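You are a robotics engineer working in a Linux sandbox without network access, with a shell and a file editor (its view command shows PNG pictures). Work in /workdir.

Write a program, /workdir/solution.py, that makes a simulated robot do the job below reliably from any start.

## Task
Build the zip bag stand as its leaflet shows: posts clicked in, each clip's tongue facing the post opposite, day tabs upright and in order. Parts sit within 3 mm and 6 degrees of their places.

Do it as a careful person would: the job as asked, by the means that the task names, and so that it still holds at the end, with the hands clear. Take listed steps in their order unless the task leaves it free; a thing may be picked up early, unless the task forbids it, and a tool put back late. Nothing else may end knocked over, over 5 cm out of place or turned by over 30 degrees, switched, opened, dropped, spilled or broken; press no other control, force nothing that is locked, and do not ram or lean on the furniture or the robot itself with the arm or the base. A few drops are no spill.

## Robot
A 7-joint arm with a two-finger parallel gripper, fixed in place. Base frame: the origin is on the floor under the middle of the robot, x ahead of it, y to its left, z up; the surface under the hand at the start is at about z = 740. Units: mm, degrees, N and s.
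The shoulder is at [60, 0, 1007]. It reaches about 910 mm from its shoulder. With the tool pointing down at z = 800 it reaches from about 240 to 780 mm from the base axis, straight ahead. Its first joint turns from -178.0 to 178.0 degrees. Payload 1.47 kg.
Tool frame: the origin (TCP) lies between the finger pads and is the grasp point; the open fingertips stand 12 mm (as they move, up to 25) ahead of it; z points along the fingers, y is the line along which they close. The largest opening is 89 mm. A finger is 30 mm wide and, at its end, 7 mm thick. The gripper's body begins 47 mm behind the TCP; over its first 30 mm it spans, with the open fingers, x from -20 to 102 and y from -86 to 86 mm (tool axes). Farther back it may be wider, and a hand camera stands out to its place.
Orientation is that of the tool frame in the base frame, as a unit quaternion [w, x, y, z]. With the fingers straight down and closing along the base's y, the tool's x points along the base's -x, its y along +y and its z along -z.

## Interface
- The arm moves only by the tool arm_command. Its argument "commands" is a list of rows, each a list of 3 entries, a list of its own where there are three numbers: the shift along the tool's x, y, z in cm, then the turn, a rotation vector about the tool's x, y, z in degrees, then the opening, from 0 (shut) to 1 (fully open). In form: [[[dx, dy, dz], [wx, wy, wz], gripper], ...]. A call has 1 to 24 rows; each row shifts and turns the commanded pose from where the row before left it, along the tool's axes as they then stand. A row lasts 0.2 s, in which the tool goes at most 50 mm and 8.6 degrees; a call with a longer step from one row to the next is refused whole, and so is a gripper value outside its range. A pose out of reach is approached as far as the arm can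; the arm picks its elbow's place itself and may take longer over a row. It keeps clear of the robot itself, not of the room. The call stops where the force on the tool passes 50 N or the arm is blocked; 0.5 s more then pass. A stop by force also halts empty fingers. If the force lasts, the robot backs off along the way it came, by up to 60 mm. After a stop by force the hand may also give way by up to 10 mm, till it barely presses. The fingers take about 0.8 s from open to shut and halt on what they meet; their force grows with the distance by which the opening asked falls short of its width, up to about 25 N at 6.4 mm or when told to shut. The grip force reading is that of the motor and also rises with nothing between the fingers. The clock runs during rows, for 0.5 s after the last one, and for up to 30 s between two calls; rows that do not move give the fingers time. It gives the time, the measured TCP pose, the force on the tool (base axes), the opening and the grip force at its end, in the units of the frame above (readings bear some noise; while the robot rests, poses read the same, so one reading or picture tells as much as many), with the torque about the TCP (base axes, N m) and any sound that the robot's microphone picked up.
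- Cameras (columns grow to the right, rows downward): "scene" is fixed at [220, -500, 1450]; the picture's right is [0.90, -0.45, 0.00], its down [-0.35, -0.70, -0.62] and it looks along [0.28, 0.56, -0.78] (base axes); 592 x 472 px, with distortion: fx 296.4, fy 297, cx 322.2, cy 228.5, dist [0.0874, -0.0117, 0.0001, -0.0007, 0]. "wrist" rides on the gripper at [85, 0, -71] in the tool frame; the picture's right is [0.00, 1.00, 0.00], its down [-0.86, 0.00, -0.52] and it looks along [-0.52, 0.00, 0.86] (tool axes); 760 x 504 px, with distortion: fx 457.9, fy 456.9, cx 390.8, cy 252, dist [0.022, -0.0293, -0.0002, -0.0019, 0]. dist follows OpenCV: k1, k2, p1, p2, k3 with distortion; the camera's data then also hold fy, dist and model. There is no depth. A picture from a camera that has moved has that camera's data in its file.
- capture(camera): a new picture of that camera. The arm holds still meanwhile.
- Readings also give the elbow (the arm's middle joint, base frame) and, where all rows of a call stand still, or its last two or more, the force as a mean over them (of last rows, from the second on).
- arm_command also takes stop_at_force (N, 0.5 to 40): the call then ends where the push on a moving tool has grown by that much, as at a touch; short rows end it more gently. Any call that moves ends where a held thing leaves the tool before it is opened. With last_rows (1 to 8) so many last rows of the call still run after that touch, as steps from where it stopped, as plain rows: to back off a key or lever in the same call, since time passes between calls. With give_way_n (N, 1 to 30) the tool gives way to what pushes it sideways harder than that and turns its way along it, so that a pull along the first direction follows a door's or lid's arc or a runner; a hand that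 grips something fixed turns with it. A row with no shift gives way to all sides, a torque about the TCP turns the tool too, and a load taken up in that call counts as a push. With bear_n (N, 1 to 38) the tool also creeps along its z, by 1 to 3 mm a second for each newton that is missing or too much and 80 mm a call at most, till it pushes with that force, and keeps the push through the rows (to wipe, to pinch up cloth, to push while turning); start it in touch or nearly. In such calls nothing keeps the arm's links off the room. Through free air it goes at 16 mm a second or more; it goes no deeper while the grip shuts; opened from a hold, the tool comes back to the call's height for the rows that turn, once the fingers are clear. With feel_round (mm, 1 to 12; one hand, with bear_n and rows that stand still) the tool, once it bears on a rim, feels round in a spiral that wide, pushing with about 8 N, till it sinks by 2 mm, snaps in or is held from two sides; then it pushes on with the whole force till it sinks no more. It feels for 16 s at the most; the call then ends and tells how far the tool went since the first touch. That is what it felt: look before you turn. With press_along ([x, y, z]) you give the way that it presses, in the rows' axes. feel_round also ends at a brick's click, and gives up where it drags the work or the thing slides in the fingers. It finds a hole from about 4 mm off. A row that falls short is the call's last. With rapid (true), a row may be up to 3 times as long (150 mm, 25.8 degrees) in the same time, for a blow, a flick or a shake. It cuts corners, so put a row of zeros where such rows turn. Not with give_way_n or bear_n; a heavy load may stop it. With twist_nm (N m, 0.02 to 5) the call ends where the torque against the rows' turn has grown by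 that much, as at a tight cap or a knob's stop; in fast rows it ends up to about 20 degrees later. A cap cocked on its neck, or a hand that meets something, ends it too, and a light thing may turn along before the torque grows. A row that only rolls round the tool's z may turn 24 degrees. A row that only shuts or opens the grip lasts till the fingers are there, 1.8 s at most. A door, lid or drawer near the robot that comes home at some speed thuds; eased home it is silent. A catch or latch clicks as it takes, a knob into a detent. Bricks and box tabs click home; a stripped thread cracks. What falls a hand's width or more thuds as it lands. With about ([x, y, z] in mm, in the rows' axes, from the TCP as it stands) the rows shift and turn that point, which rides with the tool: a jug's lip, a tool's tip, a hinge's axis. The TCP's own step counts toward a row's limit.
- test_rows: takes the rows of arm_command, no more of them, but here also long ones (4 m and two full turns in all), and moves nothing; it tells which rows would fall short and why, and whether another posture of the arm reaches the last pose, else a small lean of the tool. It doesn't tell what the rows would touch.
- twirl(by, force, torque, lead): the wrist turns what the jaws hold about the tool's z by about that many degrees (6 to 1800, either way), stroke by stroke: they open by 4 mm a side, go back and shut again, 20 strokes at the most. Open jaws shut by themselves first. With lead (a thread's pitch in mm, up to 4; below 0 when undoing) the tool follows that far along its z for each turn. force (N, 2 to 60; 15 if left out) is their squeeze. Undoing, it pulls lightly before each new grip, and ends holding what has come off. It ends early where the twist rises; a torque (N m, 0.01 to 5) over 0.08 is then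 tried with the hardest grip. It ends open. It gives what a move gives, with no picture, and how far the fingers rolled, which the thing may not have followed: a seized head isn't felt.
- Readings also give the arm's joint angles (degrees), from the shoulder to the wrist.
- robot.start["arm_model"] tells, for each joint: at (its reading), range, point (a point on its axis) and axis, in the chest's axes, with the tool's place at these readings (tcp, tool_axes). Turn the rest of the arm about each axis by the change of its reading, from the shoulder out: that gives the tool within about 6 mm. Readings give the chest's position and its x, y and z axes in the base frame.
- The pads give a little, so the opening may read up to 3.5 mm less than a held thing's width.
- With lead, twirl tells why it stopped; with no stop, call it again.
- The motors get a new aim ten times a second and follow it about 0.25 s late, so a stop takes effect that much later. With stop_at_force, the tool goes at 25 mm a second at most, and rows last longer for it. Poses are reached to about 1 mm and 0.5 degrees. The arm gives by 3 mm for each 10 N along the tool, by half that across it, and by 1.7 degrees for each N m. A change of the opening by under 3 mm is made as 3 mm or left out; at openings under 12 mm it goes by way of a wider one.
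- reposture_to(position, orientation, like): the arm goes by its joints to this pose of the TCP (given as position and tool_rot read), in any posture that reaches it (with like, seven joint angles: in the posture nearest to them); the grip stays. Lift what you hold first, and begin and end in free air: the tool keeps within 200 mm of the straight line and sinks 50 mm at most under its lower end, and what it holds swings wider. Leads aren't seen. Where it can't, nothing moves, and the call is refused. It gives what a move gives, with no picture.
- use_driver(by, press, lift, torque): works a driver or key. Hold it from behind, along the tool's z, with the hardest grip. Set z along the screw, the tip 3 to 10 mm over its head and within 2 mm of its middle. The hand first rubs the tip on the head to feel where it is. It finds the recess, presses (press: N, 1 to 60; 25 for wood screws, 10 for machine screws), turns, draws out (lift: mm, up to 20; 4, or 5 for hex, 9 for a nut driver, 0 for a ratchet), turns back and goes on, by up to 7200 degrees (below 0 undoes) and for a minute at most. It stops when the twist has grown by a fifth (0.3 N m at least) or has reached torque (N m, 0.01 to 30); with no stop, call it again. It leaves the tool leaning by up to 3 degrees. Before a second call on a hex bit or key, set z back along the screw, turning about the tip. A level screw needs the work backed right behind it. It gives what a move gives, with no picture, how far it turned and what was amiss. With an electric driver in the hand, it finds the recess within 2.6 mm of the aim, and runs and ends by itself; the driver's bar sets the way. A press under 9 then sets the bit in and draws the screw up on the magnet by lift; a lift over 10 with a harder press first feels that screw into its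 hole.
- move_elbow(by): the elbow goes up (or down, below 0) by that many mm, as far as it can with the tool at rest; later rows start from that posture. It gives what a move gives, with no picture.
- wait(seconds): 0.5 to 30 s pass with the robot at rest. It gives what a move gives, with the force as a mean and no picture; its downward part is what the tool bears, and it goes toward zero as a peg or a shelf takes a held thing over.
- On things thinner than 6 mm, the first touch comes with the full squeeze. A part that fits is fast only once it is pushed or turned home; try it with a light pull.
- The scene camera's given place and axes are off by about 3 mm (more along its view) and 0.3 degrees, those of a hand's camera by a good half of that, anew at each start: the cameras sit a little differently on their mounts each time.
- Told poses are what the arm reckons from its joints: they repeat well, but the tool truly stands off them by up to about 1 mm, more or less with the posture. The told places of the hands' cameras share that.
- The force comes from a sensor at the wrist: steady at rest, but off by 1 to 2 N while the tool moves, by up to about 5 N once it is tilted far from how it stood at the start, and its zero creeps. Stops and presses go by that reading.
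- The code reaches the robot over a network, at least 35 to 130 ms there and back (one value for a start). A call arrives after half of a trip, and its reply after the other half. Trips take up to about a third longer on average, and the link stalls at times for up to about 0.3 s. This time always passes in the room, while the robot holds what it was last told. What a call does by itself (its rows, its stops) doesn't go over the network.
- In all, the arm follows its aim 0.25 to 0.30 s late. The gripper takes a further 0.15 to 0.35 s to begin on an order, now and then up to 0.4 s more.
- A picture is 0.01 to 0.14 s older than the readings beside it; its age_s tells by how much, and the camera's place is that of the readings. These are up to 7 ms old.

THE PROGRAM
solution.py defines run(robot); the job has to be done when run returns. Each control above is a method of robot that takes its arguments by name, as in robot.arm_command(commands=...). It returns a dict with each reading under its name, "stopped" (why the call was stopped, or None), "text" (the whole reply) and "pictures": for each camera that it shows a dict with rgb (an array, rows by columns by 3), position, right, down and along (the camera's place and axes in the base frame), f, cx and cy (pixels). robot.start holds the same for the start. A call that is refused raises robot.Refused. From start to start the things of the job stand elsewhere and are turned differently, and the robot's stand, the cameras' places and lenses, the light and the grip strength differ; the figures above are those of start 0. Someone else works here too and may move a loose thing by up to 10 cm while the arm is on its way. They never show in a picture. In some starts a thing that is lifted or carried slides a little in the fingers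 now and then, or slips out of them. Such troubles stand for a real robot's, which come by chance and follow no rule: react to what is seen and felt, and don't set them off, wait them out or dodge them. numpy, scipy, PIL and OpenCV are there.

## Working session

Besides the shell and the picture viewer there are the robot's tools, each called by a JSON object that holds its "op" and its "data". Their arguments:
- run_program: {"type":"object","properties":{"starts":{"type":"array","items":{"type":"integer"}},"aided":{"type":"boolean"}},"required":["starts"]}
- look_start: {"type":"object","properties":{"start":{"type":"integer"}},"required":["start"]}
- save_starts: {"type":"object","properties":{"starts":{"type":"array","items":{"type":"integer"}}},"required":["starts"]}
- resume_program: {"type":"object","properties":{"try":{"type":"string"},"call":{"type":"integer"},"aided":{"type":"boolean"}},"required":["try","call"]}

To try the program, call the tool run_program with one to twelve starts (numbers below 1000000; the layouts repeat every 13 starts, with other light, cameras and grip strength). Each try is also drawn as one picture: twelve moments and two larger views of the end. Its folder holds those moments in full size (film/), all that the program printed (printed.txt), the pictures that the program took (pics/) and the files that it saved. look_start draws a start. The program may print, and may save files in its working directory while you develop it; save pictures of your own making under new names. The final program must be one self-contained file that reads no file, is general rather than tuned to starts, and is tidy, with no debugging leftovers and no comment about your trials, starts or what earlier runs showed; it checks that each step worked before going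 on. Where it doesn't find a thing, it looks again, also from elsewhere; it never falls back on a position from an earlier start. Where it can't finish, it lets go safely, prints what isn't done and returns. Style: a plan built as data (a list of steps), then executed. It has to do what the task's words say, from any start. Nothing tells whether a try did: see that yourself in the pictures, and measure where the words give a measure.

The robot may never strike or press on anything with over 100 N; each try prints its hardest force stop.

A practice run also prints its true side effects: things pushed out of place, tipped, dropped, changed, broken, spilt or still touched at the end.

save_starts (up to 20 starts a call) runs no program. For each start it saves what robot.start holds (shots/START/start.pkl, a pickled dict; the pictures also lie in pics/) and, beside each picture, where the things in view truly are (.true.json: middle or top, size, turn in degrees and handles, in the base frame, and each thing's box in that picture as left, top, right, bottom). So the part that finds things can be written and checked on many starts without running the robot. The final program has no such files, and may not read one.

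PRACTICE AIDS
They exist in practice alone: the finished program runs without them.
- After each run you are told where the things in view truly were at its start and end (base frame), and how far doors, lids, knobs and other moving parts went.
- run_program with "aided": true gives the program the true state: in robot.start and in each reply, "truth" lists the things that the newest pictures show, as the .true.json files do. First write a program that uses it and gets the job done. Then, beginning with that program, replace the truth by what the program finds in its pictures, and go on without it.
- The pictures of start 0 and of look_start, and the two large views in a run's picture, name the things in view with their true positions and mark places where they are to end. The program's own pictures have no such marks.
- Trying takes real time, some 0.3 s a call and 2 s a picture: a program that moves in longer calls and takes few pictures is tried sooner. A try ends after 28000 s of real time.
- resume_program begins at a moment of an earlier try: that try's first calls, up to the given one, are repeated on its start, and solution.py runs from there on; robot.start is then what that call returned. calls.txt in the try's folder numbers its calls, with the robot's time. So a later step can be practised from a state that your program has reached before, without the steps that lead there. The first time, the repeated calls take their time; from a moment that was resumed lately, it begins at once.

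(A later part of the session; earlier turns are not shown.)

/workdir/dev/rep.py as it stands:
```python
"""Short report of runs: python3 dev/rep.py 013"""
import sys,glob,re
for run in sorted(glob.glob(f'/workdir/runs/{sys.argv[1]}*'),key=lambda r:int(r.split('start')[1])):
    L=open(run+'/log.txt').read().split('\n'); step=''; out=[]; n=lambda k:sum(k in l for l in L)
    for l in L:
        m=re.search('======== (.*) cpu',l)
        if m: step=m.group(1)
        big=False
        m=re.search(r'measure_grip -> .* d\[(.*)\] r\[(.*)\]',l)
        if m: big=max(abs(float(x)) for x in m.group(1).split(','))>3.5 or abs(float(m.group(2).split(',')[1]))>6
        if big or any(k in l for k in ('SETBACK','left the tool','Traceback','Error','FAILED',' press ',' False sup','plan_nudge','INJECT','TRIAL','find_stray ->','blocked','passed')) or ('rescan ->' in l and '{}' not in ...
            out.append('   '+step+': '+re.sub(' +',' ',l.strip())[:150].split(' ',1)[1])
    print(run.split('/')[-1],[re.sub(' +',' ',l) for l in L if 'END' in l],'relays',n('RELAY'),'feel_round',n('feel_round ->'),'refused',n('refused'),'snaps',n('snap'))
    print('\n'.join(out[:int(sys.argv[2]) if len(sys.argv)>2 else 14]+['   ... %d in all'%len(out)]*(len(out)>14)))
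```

{"op": "run_program", "data": {"starts": [27,28,29,30,33,35,36,38], "aided": true}}

```text
start 27: the program ran to its end; ended at 2356 s after 1241 calls; force stops 0; side effects: none; picture: runs/032_start27/film.png
truly, at the start (base frame, mm): grey rail middle [721.0, -43.0, 747.0], turned -89.0 degrees; grey rail middle [775.0, -50.0, 747.0], turned -90.0 degrees; green bag clip middle [749.0, -286.0, 753.0], turned -45.0 degrees; green bag clip middle [663.0, -352.0, 753.0], turned -98.0 degrees; green bag clip middle [449.0, -370.0, 753.0], turned -61.0 degrees; green bag clip middle [565.0, -270.0, 753.0], turned -177.0 degrees; green bag clip middle [672.0, -261.0, 753.0], turned -24.0 degrees; green bag clip middle [542.0, -343.0, 753.0], turned 155.0 degrees; yellow day tab middle [725.0, 192.0, 769.0], turned -92.0 degrees; red day tab middle [763.0, 190.0, 769.0], turned -92.0 degrees; blue day tab middle [687.0, 193.0, 769.0], turned -92.0 degrees; white post middle [470.0, 284.0, 749.0], turned -77.0 degrees; white post middle [674.0, 271.0, 749.0], turned 62.0 degrees; white post middle [829.0, 283.0, 749.0], turned 7.0 degrees; white post middle [396.0, 33.0, 749.0], turned 132.0 degrees; white post middle [357.0, 205.0, 749.0], turned -114.0 degrees
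truly, at the end (base frame, mm): grey rail middle [654.0, -51.0, 821.0], turned -90.0 degrees; grey rail middle [558.0, -49.0, 821.0], turned -90.0 degrees; green bag clip middle [561.0, -165.0, 880.0], turned 90.0 degrees; green bag clip middle [561.0, 66.0, 880.0], turned 90.0 degrees; green bag clip middle [649.0, -164.0, 880.0], turned -90.0 degrees; green bag clip middle [561.0, -49.0, 880.0], turned 90.0 degrees; green bag clip middle [649.0, 65.0, 880.0], turned -90.0 degrees; green bag clip middle [649.0, -50.0, 880.0], turned -90.0 degrees; yellow day tab middle [525.0, 66.0, 781.0], turned -90.0 degrees; red day tab middle [525.0, -51.0, 781.0], turned -90.0 degrees; blue day tab middle [525.0, -164.0, 781.0], turned -90.0 degrees; white post middle [653.0, -50.0, 823.0], turned 90.0 degrees; white post middle [557.0, -50.0, 823.0], turned -90.0 degrees; white post middle [557.0, -165.0, 823.0], turned 90.0 degrees; white post middle [653.0, -165.0, 823.0], turned -90.0 degrees; white post middle [557.0, 65.0, 823.0], turned 90.0 degrees
The stand is built.

start 28: the program ran to its end; ended at 2237 s after 1112 calls; force stops 0; side effects: none; picture: runs/032_start28/film.png
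truly, at the start (base frame, mm): grey rail middle [720.0, -252.0, 747.0], turned -85.0 degrees; grey rail middle [775.0, -250.0, 747.0], turned -90.0 degrees; green bag clip middle [517.0, -569.0, 753.0], turned 101.0 degrees; green bag clip middle [517.0, -510.0, 753.0], turned 69.0 degrees; green bag clip middle [609.0, -581.0, 753.0], turned -68.0 degrees; green bag clip middle [589.0, -503.0, 753.0], turned -90.0 degrees; green bag clip middle [465.0, -449.0, 753.0], turned 99.0 degrees; green bag clip middle [378.0, -547.0, 753.0], turned 83.0 degrees; yellow day tab middle [735.0, -5.0, 769.0], turned -90.0 degrees; red day tab middle [773.0, -5.0, 769.0], turned -90.0 degrees; blue day tab middle [697.0, -5.0, 769.0], turned -90.0 degrees; white post middle [636.0, 89.0, 749.0], turned 49.0 degrees; white post middle [376.0, -20.0, 749.0], turned -130.0 degrees; white post middle [842.0, 32.0, 749.0], turned -17.0 degrees; white post middle [376.0, -230.0, 749.0], turned -129.0 degrees; white post middle [713.0, 65.0, 749.0], turned -126.0 degrees
truly, at the end (base frame, mm): grey rail middle [654.0, -248.0, 821.0], turned -90.0 degrees; grey rail middle [557.0, -249.0, 821.0], turned -90.0 degrees; green bag clip middle [650.0, -364.0, 880.0], turned -89.0 degrees; green bag clip middle [649.0, -134.0, 880.0], turned -89.0 degrees; green bag clip middle [560.0, -135.0, 880.0], turned 90.0 degrees; green bag clip middle [562.0, -365.0, 880.0], turned 90.0 degrees; green bag clip middle [561.0, -250.0, 880.0], turned 90.0 degrees; green bag clip middle [649.0, -249.0, 880.0], turned -89.0 degrees; yellow day tab middle [524.0, -134.0, 781.0], turned 90.0 degrees; red day tab middle [525.0, -250.0, 781.0], turned -90.0 degrees; blue day tab middle [527.0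, -365.0, 781.0], turned -90.0 degrees; white post middle [556.0, -135.0, 823.0], turned 90.0 degrees; white post middle [654.0, -364.0, 823.0], turned 91.0 degrees; white post middle [558.0, -365.0, 823.0], turned 90.0 degrees; white post middle [653.0, -249.0, 823.0], turned 91.0 degrees; white post middle [557.0, -250.0, 823.0], turned 90.0 degrees
The stand is built.

start 29: the program ran to its end; ended at 2778 s after 1375 calls; force stops 0; side effects: none; picture: runs/032_start29/film.png
truly, at the start (base frame, mm): grey rail middle [719.0, -257.0, 747.0], turned -87.0 degrees; grey rail middle [787.0, -281.0, 747.0], turned -92.0 degrees; green bag clip middle [534.0, -490.0, 753.0], turned -80.0 degrees; green bag clip middle [327.0, -423.0, 753.0], turned 160.0 degrees; green bag clip middle [403.0, -216.0, 753.0], turned 99.0 degrees; green bag clip middle [661.0, -479.0, 753.0], turned 34.0 degrees; green bag clip middle [438.0, -161.0, 753.0], turned 130.0 degrees; green bag clip middle [481.0, -560.0, 753.0], turned -18.0 degrees; yellow day tab middle [735.0, -5.0, 769.0], turned -90.0 degrees; red day tab middle [773.0, -5.0, 769.0], turned -90.0 degrees; blue day tab middle [697.0, -5.0, 769.0], turned -90.0 degrees; white post middle [651.0, -62.0, 805.0], turned -101.0 degrees; white post middle [776.0, 89.0, 749.0], turned 81.0 degrees; white post middle [347.0, -18.0, 749.0], turned -121.0 degrees; white post middle [530.0, 95.0, 750.0], turned 57.0 degrees; white post middle [753.0, -78.0, 749.0], turned -104.0 degrees
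truly, at the end (base frame, mm): grey rail middle [352.0, -11.0, 752.0], turned -45.0 degrees; grey rail middle [653.0, -249.0, 821.0], turned -89.0 degrees; green bag clip middle [534.0, -490.0, 753.0], turned -80.0 degrees; green bag clip middle [327.0, -423.0, 753.0], turned 160.0 degrees; green bag clip middle [403.0, -216.0, 753.0], turned 99.0 degrees; green bag clip middle [659.0, -480.0, 753.0], turned 31.0 degrees; green bag clip middle [438.0, -161.0, 753.0], turned 130.0 degrees; green bag clip middle [481.0, -560.0, 753.0], turned -18.0 degrees; yellow day tab middle [734.0, -4.0, 769.0], turned -89.0 degrees; red day tab middle [772.0, -4.0, 769.0], turned -89.0 degrees; blue day tab middle [696.0, -5.0, 769.0], turned -89.0 degrees; white post middle [653.0, -249.0, 823.0], turned -89.0 degrees; white post middle [556.0, -136.0, 823.0], turned 91.0 degrees; white post middle [655.0, -364.0, 823.0], turned 91.0 degrees; white post middle [557.0, -251.0, 823.0], turned 91.0 degrees; white post middle [652.0, -134.0, 823.0], turned 91.0 degrees
Not done: front rail, back left clip, back middle clip, back

start 30: the program ran to its end; ended at 1860 s after 1059 calls; force stops 0; side effects: none; picture: runs/032_start30/film.png
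truly, at the start (base frame, mm): grey rail middle [703.0, -163.0, 747.0], turned -91.0 degrees; grey rail middle [771.0, -155.0, 747.0], turned -92.0 degrees; green bag clip middle [492.0, -463.0, 753.0], turned 156.0 degrees; green bag clip middle [572.0, -459.0, 753.0], turned -143.0 degrees; green bag clip middle [655.0, -381.0, 753.0], turned -129.0 degrees; green bag clip middle [461.0, -287.0, 753.0], turned -81.0 degrees; green bag clip middle [582.0, -376.0, 753.0], turned 77.0 degrees; green bag clip middle [734.0, -398.0, 753.0], turned -156.0 degrees; yellow day tab middle [735.0, 95.0, 769.0], turned -90.0 degrees; red day tab middle [773.0, 95.0, 769.0], turned -90.0 degrees; blue day tab middle [697.0, 95.0, 769.0], turned -90.0 degrees; white post middle [817.0, 176.0, 749.0], turned -86.0 degrees; white post middle [439.0, 108.0, 749.0], turned -56.0 degrees; white post middle [740.0, 21.0, 749.0], turned -92.0 degrees; white post middle [883.0, 50.0, 749.0], turned -119.0 degrees; white post middle [605.0, 185.0, 749.0], turned 72.0 degrees
truly, at the end (base frame, mm): grey rail middle [653.0, -150.0, 821.0], turned -90.0 degrees; grey rail middle [557.0, -149.0, 821.0], turned -90.0 degrees; green bag clip middle [561.0, -34.0, 880.0], turned 90.0 degrees; green bag clip middle [632.0, -192.0, 771.0], turned -49.0 degrees; green bag clip middle [649.0, -35.0, 880.0], turned -91.0 degrees; green bag clip middle [649.0, -150.0, 880.0], turned -91.0 degrees; green bag clip middle [561.0, -149.0, 880.0], turned 90.0 degrees; yellow day tab middle [735.0, 95.0, 769.0], turned -90.0 degrees; red day tab middle [773.0, 95.0, 769.0], turned -90.0 degrees; blue day tab middle [697.0, 95.0, 769.0], turned -90.0 degrees; white post middle [557.0, -35.0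, 823.0], turned 90.0 degrees; white post middle [653.0, -150.0, 823.0], turned 90.0 degrees; white post middle [557.0, -265.0, 823.0], turned 90.0 degrees; white post middle [557.0, -150.0, 823.0], turned 90.0 degrees; white post middle [653.0, -35.0, 823.0], turned 90.0 degrees; grey post holder middle [580.0, 105.0, 755.0], turned -90.0 degrees
Not done: front right clip, MON tab, TUE tab, WED tab, the l

start 33: the program ran to its end; ended at 3104 s after 1521 calls; force stops 1, the hardest at 50 N; side effects: none; picture: runs/032_start33/film.png
truly, at the start (base frame, mm): grey rail middle [715.0, -78.0, 747.0], turned -89.0 degrees; grey rail middle [770.0, -38.0, 747.0], turned -92.0 degrees; green bag clip middle [366.0, -99.0, 753.0], turned 116.0 degrees; green bag clip middle [439.0, -132.0, 753.0], turned 65.0 degrees; green bag clip middle [605.0, -327.0, 753.0], turned 52.0 degrees; green bag clip middle [674.0, -367.0, 753.0], turned 68.0 degrees; green bag clip middle [729.0, -254.0, 753.0], turned -5.0 degrees; yellow day tab middle [735.0, 195.0, 769.0], turned -90.0 degrees; red day tab middle [773.0, 195.0, 769.0], turned -90.0 degrees; blue day tab middle [697.0, 195.0, 769.0], turned -90.0 degrees; white post middle [412.0, 225.0, 749.0], turned -3.0 degrees; white post middle [400.0, 67.0, 749.0], turned -99.0 degrees; white post middle [719.0, 285.0, 749.0], turned -95.0 degrees; white post middle [565.0, 291.0, 749.0], turned -110.0 degrees; white post middle [703.0, 117.0, 805.0], turned 63.0 degrees; white post middle [782.0, 128.0, 749.0], turned -49.0 degrees
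truly, at the end (base frame, mm): grey rail middle [654.0, -50.0, 821.0], turned -90.0 degrees; grey rail middle [558.0, -49.0, 821.0], turned -90.0 degrees; green bag clip middle [650.0, 65.0, 880.0], turned -90.0 degrees; green bag clip middle [650.0, -50.0, 880.0], turned -90.0 degrees; green bag clip middle [561.0, -166.0, 880.0], turned 90.0 degrees; green bag clip middle [650.0, -165.0, 880.0], turned -89.0 degrees; green bag clip middle [561.0, -50.0, 880.0], turned 90.0 degrees; green bag clip middle [561.0, 65.0, 880.0], turned 90.0 degrees; yellow day tab middle [525.0, 66.0, 781.0], turned -91.0 degrees; red day tab middle [526.0, -50.0, 781.0], turned -90.0 degrees; blue day tab middle [526.0, -165.0, 781.0], turned -91.0 degrees; white post middle [653.0, -50.0, 823.0], turned 90.0 degrees; white post middle [557.0, -50.0, 823.0], turned -90.0 degrees; white post middle [557.0, 65.0, 823.0], turned -90.0 degrees; white post middle [653.0, -165.0, 823.0], turned 90.0 degrees; white post middle [653.0, 65.0, 823.0], turned 90.0 degrees
The stand is built.

start 35: the program ran to its end; ended at 3477 s after 1687 calls; force stops 0; side effects: none; picture: runs/032_start35/film.png
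truly, at the start (base frame, mm): grey rail middle [720.0, -150.0, 747.0], turned -90.0 degrees; grey rail middle [788.0, -123.0, 747.0], turned -90.0 degrees; green bag clip middle [426.0, -319.0, 753.0], turned -23.0 degrees; green bag clip middle [417.0, -244.0, 753.0], turned 165.0 degrees; green bag clip middle [609.0, -418.0, 753.0], turned 96.0 degrees; green bag clip middle [692.0, -473.0, 753.0], turned 113.0 degrees; green bag clip middle [774.0, -389.0, 753.0], turned 164.0 degrees; green bag clip middle [451.0, -482.0, 753.0], turned -85.0 degrees; yellow day tab middle [735.0, 95.0, 769.0], turned -90.0 degrees; red day tab middle [773.0, 95.0, 769.0], turned -90.0 degrees; blue day tab middle [697.0, 95.0, 769.0], turned -90.0 degrees; white post middle [387.0, 44.0, 749.0], turned 7.0 degrees; white post middle [424.0, 86.0, 749.0], turned -9.0 degrees; white post middle [407.0, -151.0, 749.0], turned 118.0 degrees; white post middle [654.0, 177.0, 751.0], turned -155.0 degrees; white post middle [527.0, 183.0, 750.0], turned -105.0 degrees
truly, at the end (base frame, mm): grey rail middle [653.0, -150.0, 821.0], turned -90.0 degrees; grey rail middle [557.0, -150.0, 821.0], turned -90.0 degrees; green bag clip middle [649.0, -34.0, 880.0], turned -90.0 degrees; green bag clip middle [649.0, -150.0, 880.0], turned -90.0 degrees; green bag clip middle [561.0, -34.0, 880.0], turned 90.0 degrees; green bag clip middle [560.0, -150.0, 880.0], turned 90.0 degrees; green bag clip middle [561.0, -265.0, 880.0], turned 90.0 degrees; yellow day tab middle [467.0, 104.0, 742.0], turned -80.0 degrees; red day tab middle [773.0, 95.0, 769.0], turned -90.0 degrees; blue day tab middle [697.0, 95.0, 769.0], turned -90.0 degrees; white post middle [557.0, -35.0, 823.0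], turned -90.0 degrees; white post middle [653.0, -150.0, 823.0], turned 90.0 degrees; white post middle [653.0, -35.0, 823.0], turned 90.0 degrees; white post middle [557.0, -265.0, 823.0], turned 90.0 degrees; white post middle [557.0, -150.0, 823.0], turned 89.0 degrees; grey post holder middle [586.0, 107.0, 755.0], turned -92.0 degrees
Not done: MON tab, TUE tab, WED tab, the last check

start 36: the program ran to its end; ended at 2024 s after 1098 calls; force stops 0; side effects: none; picture: runs/032_start36/film.png
truly, at the start (base frame, mm): grey rail middle [707.0, -150.0, 747.0], turned -90.0 degrees; grey rail middle [756.0, -158.0, 747.0], turned -89.0 degrees; green bag clip middle [477.0, -172.0, 753.0], turned 179.0 degrees; green bag clip middle [731.0, -474.0, 753.0], turned -133.0 degrees; green bag clip middle [638.0, -404.0, 753.0], turned -48.0 degrees; green bag clip middle [579.0, -479.0, 753.0], turned 166.0 degrees; green bag clip middle [480.0, -471.0, 753.0], turned 32.0 degrees; green bag clip middle [429.0, -268.0, 753.0], turned 49.0 degrees; yellow day tab middle [718.0, 99.0, 769.0], turned -85.0 degrees; red day tab middle [756.0, 102.0, 769.0], turned -85.0 degrees; blue day tab middle [680.0, 95.0, 769.0], turned -85.0 degrees; white post middle [553.0, 201.0, 751.0], turned -180.0 degrees; white post middle [422.0, 15.0, 749.0], turned -79.0 degrees; white post middle [836.0, 101.0, 749.0], turned 140.0 degrees; white post middle [496.0, 142.0, 753.0], turned -13.0 degrees; white post middle [816.0, 208.0, 749.0], turned 79.0 degrees
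truly, at the end (base frame, mm): grey rail middle [653.0, -151.0, 821.0], turned -90.0 degrees; grey rail middle [558.0, -149.0, 821.0], turned -90.0 degrees; green bag clip middle [649.0, -34.0, 880.0], turned -90.0 degrees; green bag clip middle [557.0, -221.0, 771.0], turned -103.0 degrees; green bag clip middle [561.0, -150.0, 880.0], turned 90.0 degrees; green bag clip middle [561.0, -35.0, 880.0], turned 90.0 degrees; green bag clip middle [649.0, -265.0, 880.0], turned -90.0 degrees; green bag clip middle [649.0, -150.0, 880.0], turned -90.0 degrees; yellow day tab middle [718.0, 99.0, 769.0], turned -85.0 degrees; red day tab middle [756.0, 102.0, 769.0], turned -85.0 degrees; blue day tab middle [680.0, 95.0, 769.0], turned -85.0 degrees; white post middle [653.0, -265.0, 823.0], turned 90.0 degrees; white post middle [653.0, -150.0, 823.0], turned -90.0 degrees; white post middle [557.0, -265.0, 823.0], turned 90.0 degrees; white post middle [557.0, -35.0, 823.0], turned 90.0 degrees; white post middle [557.0, -150.0, 823.0], turned 90.0 degrees
Not done: front right clip, MON tab, TUE tab, WED tab, the l

start 38: the program ran to its end; ended at 3262 s after 1708 calls; force stops 0; side effects: none; picture: runs/032_start38/film.png
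truly, at the start (base frame, mm): grey rail middle [706.0, -244.0, 747.0], turned 92.0 degrees; grey rail middle [758.0, -52.0, 747.0], turned -90.0 degrees; green bag clip middle [588.0, -324.0, 753.0], turned -178.0 degrees; green bag clip middle [355.0, -191.0, 753.0], turned 48.0 degrees; green bag clip middle [414.0, -44.0, 753.0], turned -166.0 degrees; green bag clip middle [538.0, -422.0, 753.0], turned -62.0 degrees; green bag clip middle [469.0, -130.0, 753.0], turned 11.0 degrees; green bag clip middle [428.0, -233.0, 753.0], turned -59.0 degrees; yellow day tab middle [785.0, 187.0, 769.0], turned -71.0 degrees; red day tab middle [821.0, 199.0, 769.0], turned -71.0 degrees; blue day tab middle [749.0, 174.0, 769.0], turned -71.0 degrees; white post middle [494.0, 303.0, 805.0], turned 159.0 degrees; white post middle [707.0, -17.0, 749.0], turned 175.0 degrees; white post middle [645.0, 291.0, 749.0], turned 22.0 degrees; white post middle [308.0, 74.0, 749.0], turned 43.0 degrees; white post middle [445.0, 62.0, 749.0], turned 150.0 degrees
truly, at the end (base frame, mm): grey rail middle [650.0, -52.0, 821.0], turned 89.0 degrees; grey rail middle [556.0, -52.0, 821.0], turned -91.0 degrees; green bag clip middle [558.0, -167.0, 880.0], turned 89.0 degrees; green bag clip middle [646.0, -167.0, 880.0], turned -91.0 degrees; green bag clip middle [647.0, -53.0, 880.0], turned -91.0 degrees; green bag clip middle [559.0, -51.0, 880.0], turned 91.0 degrees; green bag clip middle [648.0, 62.0, 880.0], turned -90.0 degrees; green bag clip middle [560.0, 63.0, 880.0], turned 89.0 degrees; yellow day tab middle [524.0, 63.0, 781.0], turned -90.0 degrees; red day tab middle [523.0, -52.0, 781.0], turned -91.0 degrees; blue day tab middle [521.0, -167.0, 781.0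], turned 89.0 degrees; white post middle [556.0, 63.0, 823.0], turned -91.0 degrees; white post middle [651.0, -53.0, 823.0], turned 89.0 degrees; white post middle [555.0, -52.0, 823.0], turned -90.0 degrees; white post middle [554.0, -167.0, 823.0], turned 89.0 degrees; white post middle [652.0, 62.0, 823.0], turned 89.0 degrees
The stand is built.
```

```bash
cd /workdir; grep -c "INJECT drop" runs/032*/log.txt; grep -l FAULT runs/032*/log.txt; for s in 29 30 35 36; do python3 dev/rep.py 032_start$s 200 | grep -v measure_grip | cut -c1-190 | tail -32; done
```

```text
runs/032_start27/log.txt:5
runs/032_start28/log.txt:7
runs/032_start29/log.txt:3
runs/032_start30/log.txt:5
runs/032_start33/log.txt:6
runs/032_start35/log.txt:5
runs/032_start36/log.txt:4
runs/032_start38/log.txt:6
   front rail: c968 !! nudge SETBACK the rail had to be moved into the open
   front rail: c995 find_stray -> pic 317 at [ 754. -171. 752.] 12 views doubted rail | rail [ 734.3 -177.5 751.6] t91 y106 truth [734.0, -178.0, 752.0] t90 y
   front rail: c995 plan_nudge (False, array([-27., -8., -0.]), array([ 726., -180., 752.]), array([ 0.2, -0.4, -0.9]))
   front rail: c998 !! nudge SETBACK the rail had to be moved into the open
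   front rail: c1028 find_stray -> pic 331 at [ 725. -177. 752.] 12 views doubted rail | rail [ 724.9 -180. 751.6] t90 y-81 truth [724.0, -180.0, 752.0] t90 y
   front rail: c1028 plan_nudge (False, array([-28., -5., -0.]), array([ 716., -181., 752.]), array([-0., 0., -1.]))
   front rail: c1031 !! nudge SETBACK the rail had to be moved into the open
   front rail: c1060 find_stray -> pic 344 at [ 714. -178. 752.] 12 views doubted rail | rail [ 715.2 -181.7 752.4] t90 y-74 truth [715.0, -182.0, 752.0] t90 
   front rail: c1060 plan_nudge None
   front rail: c1060 plan_nudge None
   front rail: c1082 plan_nudge (False, array([ -1., -68., 0.]), array([384., -23., 752.]), array([ 0., -0., -1.]))
   front rail: c1086 !! nudge SETBACK the rail had to be moved into the open
   front rail: c1131 find_stray -> pic 363 at [346. -15. 751.] 12 views doubted rail | rail [376.9 -26. 752. ] t90 y160 truth [377.0, -26.0, 752.0] t90 y-20.0
   front rail: c1131 plan_nudge (False, array([-23., -64., -0.]), array([373., -51., 752.]), array([ 0., -0., -1.]))
   front rail: c1134 !! nudge SETBACK the rail had to be moved into the open
   front rail: c1180 find_stray -> pic 381 at [377. -26. 752.] 12 views doubted rail | rail [365.4 -50.1 751.9] t90 y142 truth [365.0, -50.0, 752.0] t90 y-38.
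   front rail: c1180 plan_nudge (False, array([-17., -22., -0.]), array([351., -69., 752.]), array([-0., 0., -1.]))
   front rail: c1183 !! nudge SETBACK the rail had to be moved into the open
   front rail: c1230 find_stray -> pic 398 at [365. -50. 752.] 12 views doubted rail | rail [355.1 -65.2 751.7] t91 y-33 truth [355.0, -65.0, 752.0] t90 y-33.
   front rail: c1230 plan_nudge (False, array([ 40., -26., 0.]), array([393., -90., 752.]), array([-0.4, -0. , -0.9]))
   front rail: c1233 !! nudge SETBACK the rail had to be moved into the open
   front rail: c1258 plan_nudge (False, array([37., 57., 0.]), array([376., -33., 751.]), array([ 0., -0., -1.]))
   front rail: c1262 !! nudge SETBACK the rail had to be moved into the open
   front rail: c1309 find_stray -> pic 424 at [357. -66. 751.] 12 views doubted rail | rail [406. -67.5 752. ] t90 y128 truth [406.0, -68.0, 752.0] t90 y-52.0
   front rail: c1309 plan_nudge None
   front rail: c1309 plan_nudge None
   front rail: c1326 plan_nudge (False, array([ -1., -68., -0.]), array([383., 33., 752.]), array([ 0., -0., -1.]))
   front rail: c1330 !! nudge SETBACK the rail had to be moved into the open
   front rail: c1370 find_stray -> pic 444 at [379. 58. 752.] 12 views doubted rail | rail [375.4 30.4 751.8] t91 y158 truth [375.0, 30.0, 752.0] t90 y-22.0 l
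   front rail: c1370 plan_nudge (False, array([-25., -63., -0.]), array([355., -19., 752.]), array([ 0., -0., -1.]))
   front rail: c1373 !! nudge SETBACK the rail had to be moved into the open
   ... 86 in all
032_start30 ['1859.6 c1059 END cpu 1499 rss 712'] relays 5 feel_round 2 refused 3 snaps 6
   back left post: c118 INJECT drop post [670. -2. 893.]
   back left post: c120 !! do SETBACK the post slipped out
   back left post: c155 find_stray -> pic 60 at [743. -82. 749.] 12 views doubted post | post [742.7 -82. 748.6] t92 y-8 truth [742.0, -82.0, 749.0] t92 y-8.0 lack
   front right post: c377 INJECT drop post [445. -91. 879.]
   front right post: c379 !! do SETBACK the post slipped out
   front right post: c430 find_stray -> pic 112 at [ 445. -124. 748.] 12 views doubted post | post [ 445. -124.3 748.8] t92 y-180 truth [444.0, -124.0, 749.0] t92 y-
   back rail: c468 INJECT drop rail [672. -88. 913.]
   back rail: c470 !! do SETBACK the rail slipped out
   back rail: c497 find_stray -> pic 130 at [ 774. -159. 747.] 12 views doubted rail | rail [ 774.5 -159.5 746.4] t2 y-93 truth [774.0, -160.0, 747.0] t0 y-93
   back rail: c507 find_stray -> pic 135 at [ 710. -148. 747.] 12 views doubted rail | rail [ 710. -147.9 746.9] t180 y89 truth [709.0, -148.0, 747.0] t180 y-
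   front rail: c547 INJECT drop rail [ 673. -115. 892.]
   front rail: c549 !! do SETBACK the rail slipped out
   front rail: c579 find_stray -> pic 154 at [ 743. -175. 747.] 12 views doubted rail | rail [ 743.1 -174.9 747. ] t179 y-97 truth [742.0, -175.0, 747.0] t0 y
   front middle clip: c712 INJECT drop clip [ 568. -272. 934.]
   front middle clip: c714 !! do SETBACK the clip slipped out
   front middle clip: c747 find_stray -> pic 190 at [ 630. -190. 784.] 12 views suspect | clip [ 631.7 -191.3 772.8] t9 y-49 truth [632.0, -192.0, 771.0] t0 y-49.0 l
   front middle clip: c747 plan_nudge None
   front right clip: c771 plan_nudge None
   front right clip: c771 plan_nudge None
   front right clip: c771 !! choose SETBACK no clip can be taken
   front right clip: c868 plan_nudge None
   front right clip: c868 plan_nudge None
   front right clip: c868 !! choose SETBACK no clip can be taken
   front right clip: c961 plan_nudge None
   front right clip: c961 plan_nudge None
   front right clip: c961 !! choose SETBACK no clip can be taken
   front right clip: c1058 plan_nudge None
   front right clip: c1058 plan_nudge None
   front right clip: c1058 !! choose SETBACK no clip can be taken
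   ... 31 in all
   front right clip: c1131 !! do SETBACK the clip slipped out
   front right clip: c1177 find_stray -> pic 334 at [ 340. -149. 753.] 12 views doubted clip | clip [ 341.1 -148.9 754.4] t89 y125 truth [341.0, -150.0, 753.0] t90 
   front right clip: c1208 reposture_to thud the held thing left the tool; the commanded pose is now the measured one
   front right clip: c1209 !! line_up SETBACK the held thing left the tool; the commanded pose is now the measured one
   front right clip: c1209 !! recover SETBACK the clip slipped out
   front right clip: c1229 rescan -> {'clip': 5}
   front right clip: c1274 find_stray -> pic 366 at [329. 24. 754.] 12 views doubted clip | clip [329.2 24.1 754.8] t91 y-149 truth [329.0, 23.0, 754.0] t90 y-76.0 
   MON tab: c1326 INJECT drop MON tab [662. 53. 884.]
   MON tab: c1328 !! do SETBACK the MON tab slipped out
   MON tab: c1365 find_stray -> pic 392 at [670. 47. 746.] 12 views doubted MON tab | MON tab [670.4 47.2 746.5] t78 y52 truth [671.0, 46.0, 746.0] t80 y-1
   MON tab: c1365 plan_nudge (True, array([104., -60., 0.]), array([774., -13., 747.]), array([ 0.4, -0.2, -0.9]))
   MON tab: c1374 !! nudge SETBACK the MON tab had to be moved into the open
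   MON tab: c1394 plan_nudge (True, array([104., -60., 0.]), array([774., -12., 746.]), array([ 0.4, -0.2, -0.9]))
   MON tab: c1402 !! nudge SETBACK the MON tab had to be moved into the open
   MON tab: c1422 plan_nudge (True, array([104., -60., 0.]), array([774., -12., 747.]), array([ 0.2, -0.4, -0.9]))
   MON tab: c1429 !! nudge SETBACK the MON tab had to be moved into the open
   MON tab: c1449 plan_nudge (True, array([ 69., -40., 0.]), array([740., 8., 747.]), array([-0. , -0.4, -0.9]))
   MON tab: c1456 !! nudge SETBACK the MON tab had to be moved into the open
   MON tab: c1476 plan_nudge (True, array([ 69., -40., 0.]), array([740., 8., 747.]), array([ 0. , -0.4, -0.9]))
   MON tab: c1483 !! nudge SETBACK the MON tab had to be moved into the open
   MON tab: c1503 plan_nudge None
   MON tab: c1503 plan_nudge None
   MON tab: c1521 !! lay_down SETBACK the MON tab is not seen where it was laid
   MON tab: c1560 find_stray -> pic 457 at [398. 62. 742.] 12 views doubted MON tab | MON tab [398.6 61.9 742.5] t89 y99 truth [399.0, 61.0, 742.0] t90 y-8
   MON tab: c1560 plan_nudge (True, array([ -0., 120., 0.]), array([399., 182., 743.]), array([-0.4, -0. , -0.9]))
   MON tab: c1567 !! nudge SETBACK the MON tab had to be moved into the open
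   MON tab: c1605 find_stray -> pic 473 at [398. 180. 742.] 12 views doubted MON tab | MON tab [398.6 179.2 742.6] t89 y99 truth [399.0, 178.0, 742.0] t90 
   MON tab: c1639 !! lay_down SETBACK the MON tab is not seen where it was laid
   MON tab: c1678 find_stray -> pic 496 at [363. 46. 744.] 12 views doubted MON tab | MON tab [363.5 45.7 742.5] t90 y100 truth [364.0, 45.0, 742.0] t90 y-
   MON tab: c1678 plan_nudge (True, array([104., 60., 0.]), array([467., 106., 743.]), array([-0.4, -0. , -0.9]))
   MON tab: c1685 !! nudge SETBACK the MON tab had to be moved into the open
   ... 72 in all
   back right clip: c562 !! do SETBACK the clip slipped out
   back right clip: c592 find_stray -> pic 161 at [ 649. -410. 755.] 12 views doubted clip | clip [ 648.6 -411. 755. ] t90 y26 truth [649.0, -411.0, 754.0] t90 y31
   front middle clip: c648 INJECT drop clip [ 605. -226. 963.]
   front middle clip: c650 !! do SETBACK the clip slipped out
   front middle clip: c682 find_stray -> pic 184 at [ 665. -268. 880.] 10 views suspect | lacking ['clip']
   front middle clip: c682 rescan -> {'clip': 5}
   front right clip: c725 !! choose SETBACK no clip can be taken
   front right clip: c828 find_stray -> pic 235 at [ 576. -587. 753.] 12 views suspect | lacking ['clip']
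   front right clip: c828 find_stray -> pic 235 at [ 897. -300. 881.] 7 views suspect | lacking ['clip']
   front right clip: c828 find_stray -> pic 235 at [852. 525. 789.] 5 views suspect | lacking ['clip']
   front right clip: c828 find_stray -> pic 235 at [854. 427. 791.] 6 views suspect | lacking ['clip']
   front right clip: c828 rescan -> {'clip': 5}
   front right clip: c828 !! choose SETBACK no clip can be taken
   front right clip: c922 find_stray -> pic 278 at [ 709. -578. 767.] 12 views suspect | lacking ['clip']
   front right clip: c922 find_stray -> pic 278 at [ 618. -581. 755.] 12 views suspect | lacking ['clip']
   front right clip: c922 find_stray -> pic 278 at [ 509. -579. 751.] 11 views suspect | lacking ['clip']
   front right clip: c922 find_stray -> pic 278 at [ 804. -581. 762.] 9 views suspect | lacking ['clip']
   front right clip: c922 rescan -> {'clip': 5}
   front right clip: c922 !! choose SETBACK no clip can be taken
   front right clip: c1020 find_stray -> pic 322 at [ 595. -587. 751.] 12 views suspect | lacking ['clip']
   front right clip: c1038 find_stray -> pic 329 at [ 549. -216. 777.] 12 views suspect | clip [ 555.3 -221.2 773.1] t100 y-104 truth [557.0, -221.0, 771.0] t90 y-1
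   front right clip: c1038 plan_nudge None
   front right clip: c1038 plan_nudge None
   front right clip: c1042 !! pick SETBACK the clip is not where it was seen
   front right clip: c1084 find_stray -> pic 344 at [ 555. -221. 773.] 12 views doubted clip | clip [ 557. -221.7 773. ] t1 y77 truth [557.0, -221.0, 771.0] t90 y-1
   front right clip: c1084 plan_nudge None
   front right clip: c1084 plan_nudge None
   front right clip: c1088 !! pick SETBACK the clip lies otherwise than it seemed
   front right clip: c1090 plan_nudge None
   front right clip: c1090 plan_nudge None
   front right clip: c1096 !! pick SETBACK the clip is not where it was seen
   ... 42 in all
```

```bash
cd /workdir; awk '/c1503/,0' runs/032_start35/log.txt | cut -c1-220 | grep -v "glide -> short .* {'stop_at_force': 8} *$" | head -90; echo; for s in 27 28 29 30 33 35 36 38; do grep -A12 "INJECT drop clip" runs/032_start$s/log.txt | grep "INJECT\|find_stray ->" | cut -c1-170 | sed 's/  */ /g'; done
```

```text
3053.7 c1503    rescan -> {}
3053.7 c1503  do ======== MON tab cpu 715 rss 577
3053.7 c1503      nudge MON tab [671.  48. 747.] limit 6.7
3053.7 c1503        plan_nudge None
3053.7 c1503      nudge MON tab [671.  48. 747.] limit 6.7
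3053.7 c1503        plan_nudge None
3053.7 c1503    choose -> RELAY at [671.  48. 747.] cost 21.7 tilt 25/-1 open 56/46
3053.7 c1503    pick 
3076.0 c1504      grip -> 56.0: 56.0 F[-0.1  1.  -0.9]
3078.2 c1506      recognise -> pic 438 MON tab sup 0.85 d[0.11, -0.18, -0.0] r[0.0, 0.0, -0.3]
3084.6 c1508      glide -> short [-0.2  0.8 -1.3] F[-0.2  1.  -0.4] w56.0 {'stop_at_force': 4}  
3086.5 c1509      glide -> short [-0.5  0.7 -2.1] F[-0.6  1.2 -0.6] w56.0 {'stop_at_force': 4}  
3088.6 c1510      grip -> 0.0: 45.1 F[-0.5  0.4  1.7]
3088.6 c1510      lift 
3092.4 c1511        glide -> short [-0.4  1.1 -1.2] F[-0.6  1.1 -0.6] w45.1 {'stop_at_force': 7}  
3092.4 c1511    lay_down 
3103.9 c1515      glide -> short [-0.1  0.3 -0.3] F[-0.6  1.1 -0.9] w45.1 {'stop_at_force': 4}  
3105.7 c1516      glide -> short [-0.   0.3 -5.1] F[-0.7  1.1 -0.1] w45.1 {'stop_at_force': 2} STOP stopped in row 5: the force on the tool changed by 
3105.7 c1516      release 
3107.0 c1517        grip -> 48.9: 48.7 F[-0.8  1.1 -0.5]
3108.2 c1518        grip -> 56.2: 56.8 F[-0.6  1.2 -0.7]
3114.2 c1521      recognise -> pic 439 MON tab sup 0.00 d[0.0, 0.0, 0.0] r[0.0, 0.0, 0.0]
3114.2 c1521      !! lay_down SETBACK the MON tab is not seen where it was laid
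3114.2 c1521  recover 
3116.3 c1523    glide -> short [-0.7  0.5 -0.7] F[-0.5  1.  -0.7] w56.8 {'stop_at_force': 12}  
3116.3 c1523    rescan [[234.0, -103.0], [564.0, 227.0]]
3117.8 c1524      grip -> 0.0: 0.0 F[-0.4  1.2 -0.9]
3166.7 c1560      find_stray -> pic 457 at [398.  62. 742.] 12 views doubted MON tab | MON tab [398.6  61.9 742.5] t89 y99 truth [399.0, 61.0, 742.0] t90 y-81.0 lacking []
3166.7 c1560    rescan -> {}
3166.7 c1560  do ======== MON tab cpu 740 rss 577
3166.7 c1560      nudge MON tab [399.  62. 743.] limit 13.2
3166.7 c1560        plan_nudge (True, array([ -0., 120.,   0.]), array([399., 182., 743.]), array([-0.4, -0. , -0.9]))
3205.9 c1562        glide -> short [ 0.5  0.9 -1. ] F[-0.9  1.2 -0.7] w0.0 {'stop_at_force': 3}  
3208.6 c1563        glide -> short [ 0.1  0.4 -7.7] F[-0.7  1.1 -0.1] w0.0 {'stop_at_force': 3} STOP stopped in row 10: the force on the tool changed b 
3220.3 c1567        glide -> short [-1.   1.5 -1.6] F[-0.8 -0.2  4. ] w0.0 {'stop_at_force': 9}  
3220.3 c1567        !! nudge SETBACK the MON tab had to be moved into the open
3220.3 c1567  recover 
3225.5 c1569    glide -> short [ 0.5  0.6 -0.6] F[-0.9  1.2 -0.4] w0.0 {'stop_at_force': 12}  
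3225.5 c1569    rescan [[234.0, 17.0], [564.0, 347.0]]
3273.3 c1605      find_stray -> pic 473 at [398. 180. 742.] 12 views doubted MON tab | MON tab [398.6 179.2 742.6] t89 y99 truth [399.0, 178.0, 742.0] t90 y-81.0 lacking []
3273.3 c1605    rescan -> {}
3273.3 c1605  do ======== MON tab cpu 775 rss 577
3273.3 c1605    choose -> direct at [399. 179. 743.] cost 9.5 tilt 59/30 open 70/45
3273.3 c1605    pick 
3290.1 c1606      grip -> 69.9: 70.0 F[-0.7  1.2 -0.7]
3296.9 c1610      recognise -> pic 474 MON tab sup 0.88 d[-0.31, 0.06, 0.01] r[-0.0, 0.0, -0.1]
3303.3 c1612      glide -> short [-0.3 -0.   0.4] F[-0.5  0.7 -0.4] w70.0 {'stop_at_force': 4}  
3306.2 c1613      glide -> short [-0.2  0.  -2. ] F[-0.9  1.2  0.4] w70.0 {'stop_at_force': 4} STOP stopped in row 11: the force on the tool changed b 
3309.3 c1615      grip -> 0.0: 46.8 F[-0.6  0.5  2.8]
3309.3 c1615      lift 
3313.0 c1616        glide -> short [0.8 0.5 0. ] F[-0.3  0.7 -0.8] w46.8 {'stop_at_force': 7}  
3313.0 c1617        !! measure_grip SETBACK the MON tab cannot be made out in the fingers
3313.0 c1617  recover 
3317.9 c1619    glide -> short [ 0.   0.4 -0.7] F[-0.7  0.9 -0.6] w46.8 {'stop_at_force': 12}  
3317.9 c1619  do ======== MON tab cpu 788 rss 577
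3317.9 c1619    seat 
3317.9 c1619      line_up 
3327.9 c1622        glide -> short [ 0.5  0.1 -0.2] F[-0.7  1.1 -0.4] w46.5 {'stop_at_force': 5}  
3331.8 c1623        glide -> short [ 0.6  0.3 -0.7] F[-0.8  0.6 -0.4] w46.5 {'stop_at_force': 4}  
3331.8 c1624        measure_grip -> pic 476 sup 0.39 d[5.59, -0.05, 0.77] r[-0.0, 0.0, 0.0]
3331.8 c1624        locate_base -> sup 0.70 d[0.59, -1.19, 0.1] r[0.0, 0.0, -0.4]
3333.9 c1625        glide -> short [-0.7  0.2 -0.2] F[-0.9  1.1 -0.9] w46.5 {'stop_at_force': 4}  
3335.2 c1626        glide -> short [-0.3  0.2 -0.2] F[-0.8  0.9 -0.4] w46.5 {'stop_at_force': 4}  
3335.2 c1627          !! measure_grip SETBACK the MON tab cannot be made out in the fingers
3335.2 c1627  recover 
3340.4 c1629    glide -> short [ 0.5  0.5 -0.3] F[-0.6  1.  -0.4] w46.5 {'stop_at_force': 12}  
3340.4 c1629    lay_down 
3355.3 c1633      glide -> short [-0.1  0.6 -0.2] F[-0.9  1.1 -0.4] w46.5 {'stop_at_force': 4}  
3356.5 c1634      glide -> short [-0.1  0.5 -6.9] F[-0.9  1.2  0.2] w46.5 {'stop_at_force': 2} STOP stopped in row 3: the force on the tool changed by 
3356.5 c1634      release 
3357.8 c1635        grip -> 50.3: 50.1 F[-1.   1.  -0.1]
3359.1 c1636        grip -> 54.7: 55.2 F[-1.   1.1 -0.3]
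3365.0 c1639      recognise -> pic 478 MON tab sup 0.00 d[0.0, 0.0, 0.0] r[0.0, 0.0, 0.0]
3365.0 c1639      !! lay_down SETBACK the MON tab is not seen where it was laid
3365.0 c1639  recover 
3367.2 c1641    glide -> short [-0.3  0.4 -1.4] F[-1.1  1.  -0.3] w55.2 {'stop_at_force': 12}  
3367.2 c1641    rescan [[212.0, -125.0], [542.0, 205.0]]
3368.9 c1642      grip -> 0.0: 0.0 F[-1.1  1.  -0.4]
3419.7 c1678      find_stray -> pic 496 at [363.  46. 744.] 12 views doubted MON tab | MON tab [363.5  45.7 742.5] t90 y100 truth [364.0, 45.0, 742.0] t90 y-80.0 lacking []
3419.7 c1678    rescan -> {}
3419.7 c1678  do ======== MON tab cpu 800 rss 577
3419.7 c1678      nudge MON tab [363.  46. 743.] limit 14.4
3419.7 c1678        plan_nudge (True, array([104.,  60.,   0.]), array([467., 106., 743.]), array([-0.4, -0. , -0.9]))
3459.0 c1680        glide -> short [ 0.4 -0.2 -1.1] F[-1.   0.8 -0.9] w0.0 {'stop_at_force': 3}  
3461.5 c1681        glide -> short [ 0.4 -0.1 -7.5] F[-1.1  0.9 -0.3] w0.0 {'stop_at_force': 3} STOP stopped in row 10: the force on the tool changed b 
3473.1 c1685        glide -> short [-1.6  0.6 -1.7] F[-2.3  0.2  4.4] w0.0 {'stop_at_force': 9}  
3473.1 c1685        !! nudge SETBACK the MON tab had to be moved into the open
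3473.1 c1685  withdraw 
3477.0 c1687  END cpu 837 rss 577

1323.6 c713 INJECT drop clip [635. -98. 961.]
1362.4 c741 find_stray -> pic 201 at [784. -54. 754.] 9 views doubted clip | clip [783.6 -53.8 754.4] t90 y143 truth [783.0, -54.0, 754.0] t90 y121.0 lacking []
1527.6 c828 INJECT drop clip [ 684. -204. 895.]
1575.3 c860 find_stray -> pic 227 at [ 748. -221. 753.] 12 views doubted clip | clip [ 748.3 -221. 753.1] t179 y-145 truth [748.0, -221.0, 753.0] t180 y-145.0 la
 806.1 c397 INJECT drop clip [ 613. -194. 969.]
 849.3 c425 find_stray -> pic 102 at [ 740. -295. 754.] 7 views doubted clip | clip [ 740.4 -295.2 753.5] t91 y-106 truth [741.0, -294.0, 753.0] t90 y-107.0 lacki
 932.9 c464 INJECT drop clip [ 639. -261. 988.]
 983.5 c495 find_stray -> pic 121 at [ 526. -509. 753.] 9 views doubted clip | clip [ 525.7 -509.5 754. ] t179 y71 truth [526.0, -509.0, 753.0] t180 y71.0 lacking
1055.8 c529 INJECT drop clip [ 627. -456. 926.]
1087.7 c555 find_stray -> pic 138 at [ 509. -574. 754.] 11 views doubted clip | clip [ 509. -573.6 753.9] t1 y103 truth [509.0, -573.0, 753.0] t0 y103.0 lacking 
1123.3 c570 find_stray -> pic 144 at [ 503. -520. 753.] 12 views doubted clip | clip [ 502.3 -519.7 753.3] t178 y79 truth [503.0, -519.0, 753.0] t180 y80.0 lackin
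1131.0 c572 find_stray -> pic 145 at [ 544. -572. 754.] 10 views doubted clip | clip [ 543.9 -572.1 755.2] t90 y-10 truth [544.0, -571.0, 754.0] t90 y105.0 lackin
1249.2 c625 INJECT drop clip [ 543. -568. 845.]
1269.9 c648 find_stray -> pic 163 at [ 687. -438. 754.] 6 views doubted clip | clip [ 686.4 -438.2 755.2] t90 y1 truth [687.0, -438.0, 754.0] t90 y11.0 lacking []
1509.1 c727 INJECT drop clip [ 480. -224. 937.]
1579.1 c773 find_stray -> pic 193 at [ 437. -230. 755.] 12 views doubted clip | clip [ 436.7 -229.8 754.9] t90 y-55 truth [437.0, -229.0, 754.0] t90 y127.0 lackin
1349.7 c712 INJECT drop clip [ 568. -272. 934.]
1401.9 c747 find_stray -> pic 190 at [ 630. -190. 784.] 12 views suspect | clip [ 631.7 -191.3 772.8] t9 y-49 truth [632.0, -192.0, 771.0] t0 y-49.0 lacking []
 903.4 c432 INJECT drop clip [512. -13. 921.]
 988.4 c487 find_stray -> pic 119 at [496. 49. 754.] 12 views doubted clip | clip [496. 49.1 753.6] t1 y-94 truth [497.0, 49.0, 753.0] t0 y-93.0 lacking []
1069.1 c522 INJECT drop clip [ 480. -325. 858.]
1126.6 c562 find_stray -> pic 143 at [ 442. -193. 753.] 12 views doubted clip | clip [ 441.9 -193.4 753.5] t0 y19 truth [442.0, -193.0, 753.0] t0 y19.0 lacking []
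1200.6 c599 INJECT drop clip [ 598. -173. 961.]
1253.2 c638 find_stray -> pic 164 at [ 600. -167. 785.] 12 views suspect | clip [ 595.4 -165.4 771.9] t9 y18 truth [596.0, -166.0, 771.0] t0 y19.0 lacking []
1342.7 c676 INJECT drop clip [ 573. -118. 923.]
1412.0 c714 find_stray -> pic 183 at [ 621. -177. 785.] 12 views suspect | clip [ 623.6 -177.1 772.6] t90 y155 truth [624.0, -177.0, 772.0] t90 y-112.0 lacking []
2092.7 c934 INJECT drop clip [ 537. -155. 991.]
1478.6 c741 INJECT drop clip [ 637. -153. 994.]
1539.1 c782 find_stray -> pic 228 at [ 593. -192. 785.] 12 views suspect | clip [ 590.7 -191.4 772.6] t89 y172 truth [591.0, -192.0, 772.0] t90 y25.0 lacking []
1791.2 c891 INJECT drop clip [ 474. -471. 855.]
1810.7 c914 find_stray -> pic 266 at [ 539. -506. 754.] 9 views doubted clip | clip [ 538.5 -505.6 754.5] t89 y-20 truth [540.0, -506.0, 753.0] t90 y-21.0 lacking
2281.2 c1129 INJECT drop clip [ 493. -163. 945.]
2356.3 c1177 find_stray -> pic 334 at [ 340. -149. 753.] 12 views doubted clip | clip [ 341.1 -148.9 754.4] t89 y125 truth [341.0, -150.0, 753.0] t90 y125.0 lackin
1099.2 c560 INJECT drop clip [ 633. -371. 883.]
1155.1 c592 find_stray -> pic 161 at [ 649. -410. 755.] 12 views doubted clip | clip [ 648.6 -411. 755. ] t90 y26 truth [649.0, -411.0, 754.0] t90 y31.0 lacking 
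1274.9 c648 INJECT drop clip [ 605. -226. 963.]
1336.5 c682 find_stray -> pic 184 at [ 665. -268. 880.] 10 views suspect | lacking ['clip']
1996.9 c1035 INJECT drop clip [572. -95. 968.]
2040.0 c1062 find_stray -> pic 317 at [ 786. -147. 754.] 6 views doubted clip | clip [ 786.4 -146.7 754.5] t90 y-46 truth [786.0, -145.0, 753.0] t90 y-46.0 lacking
```

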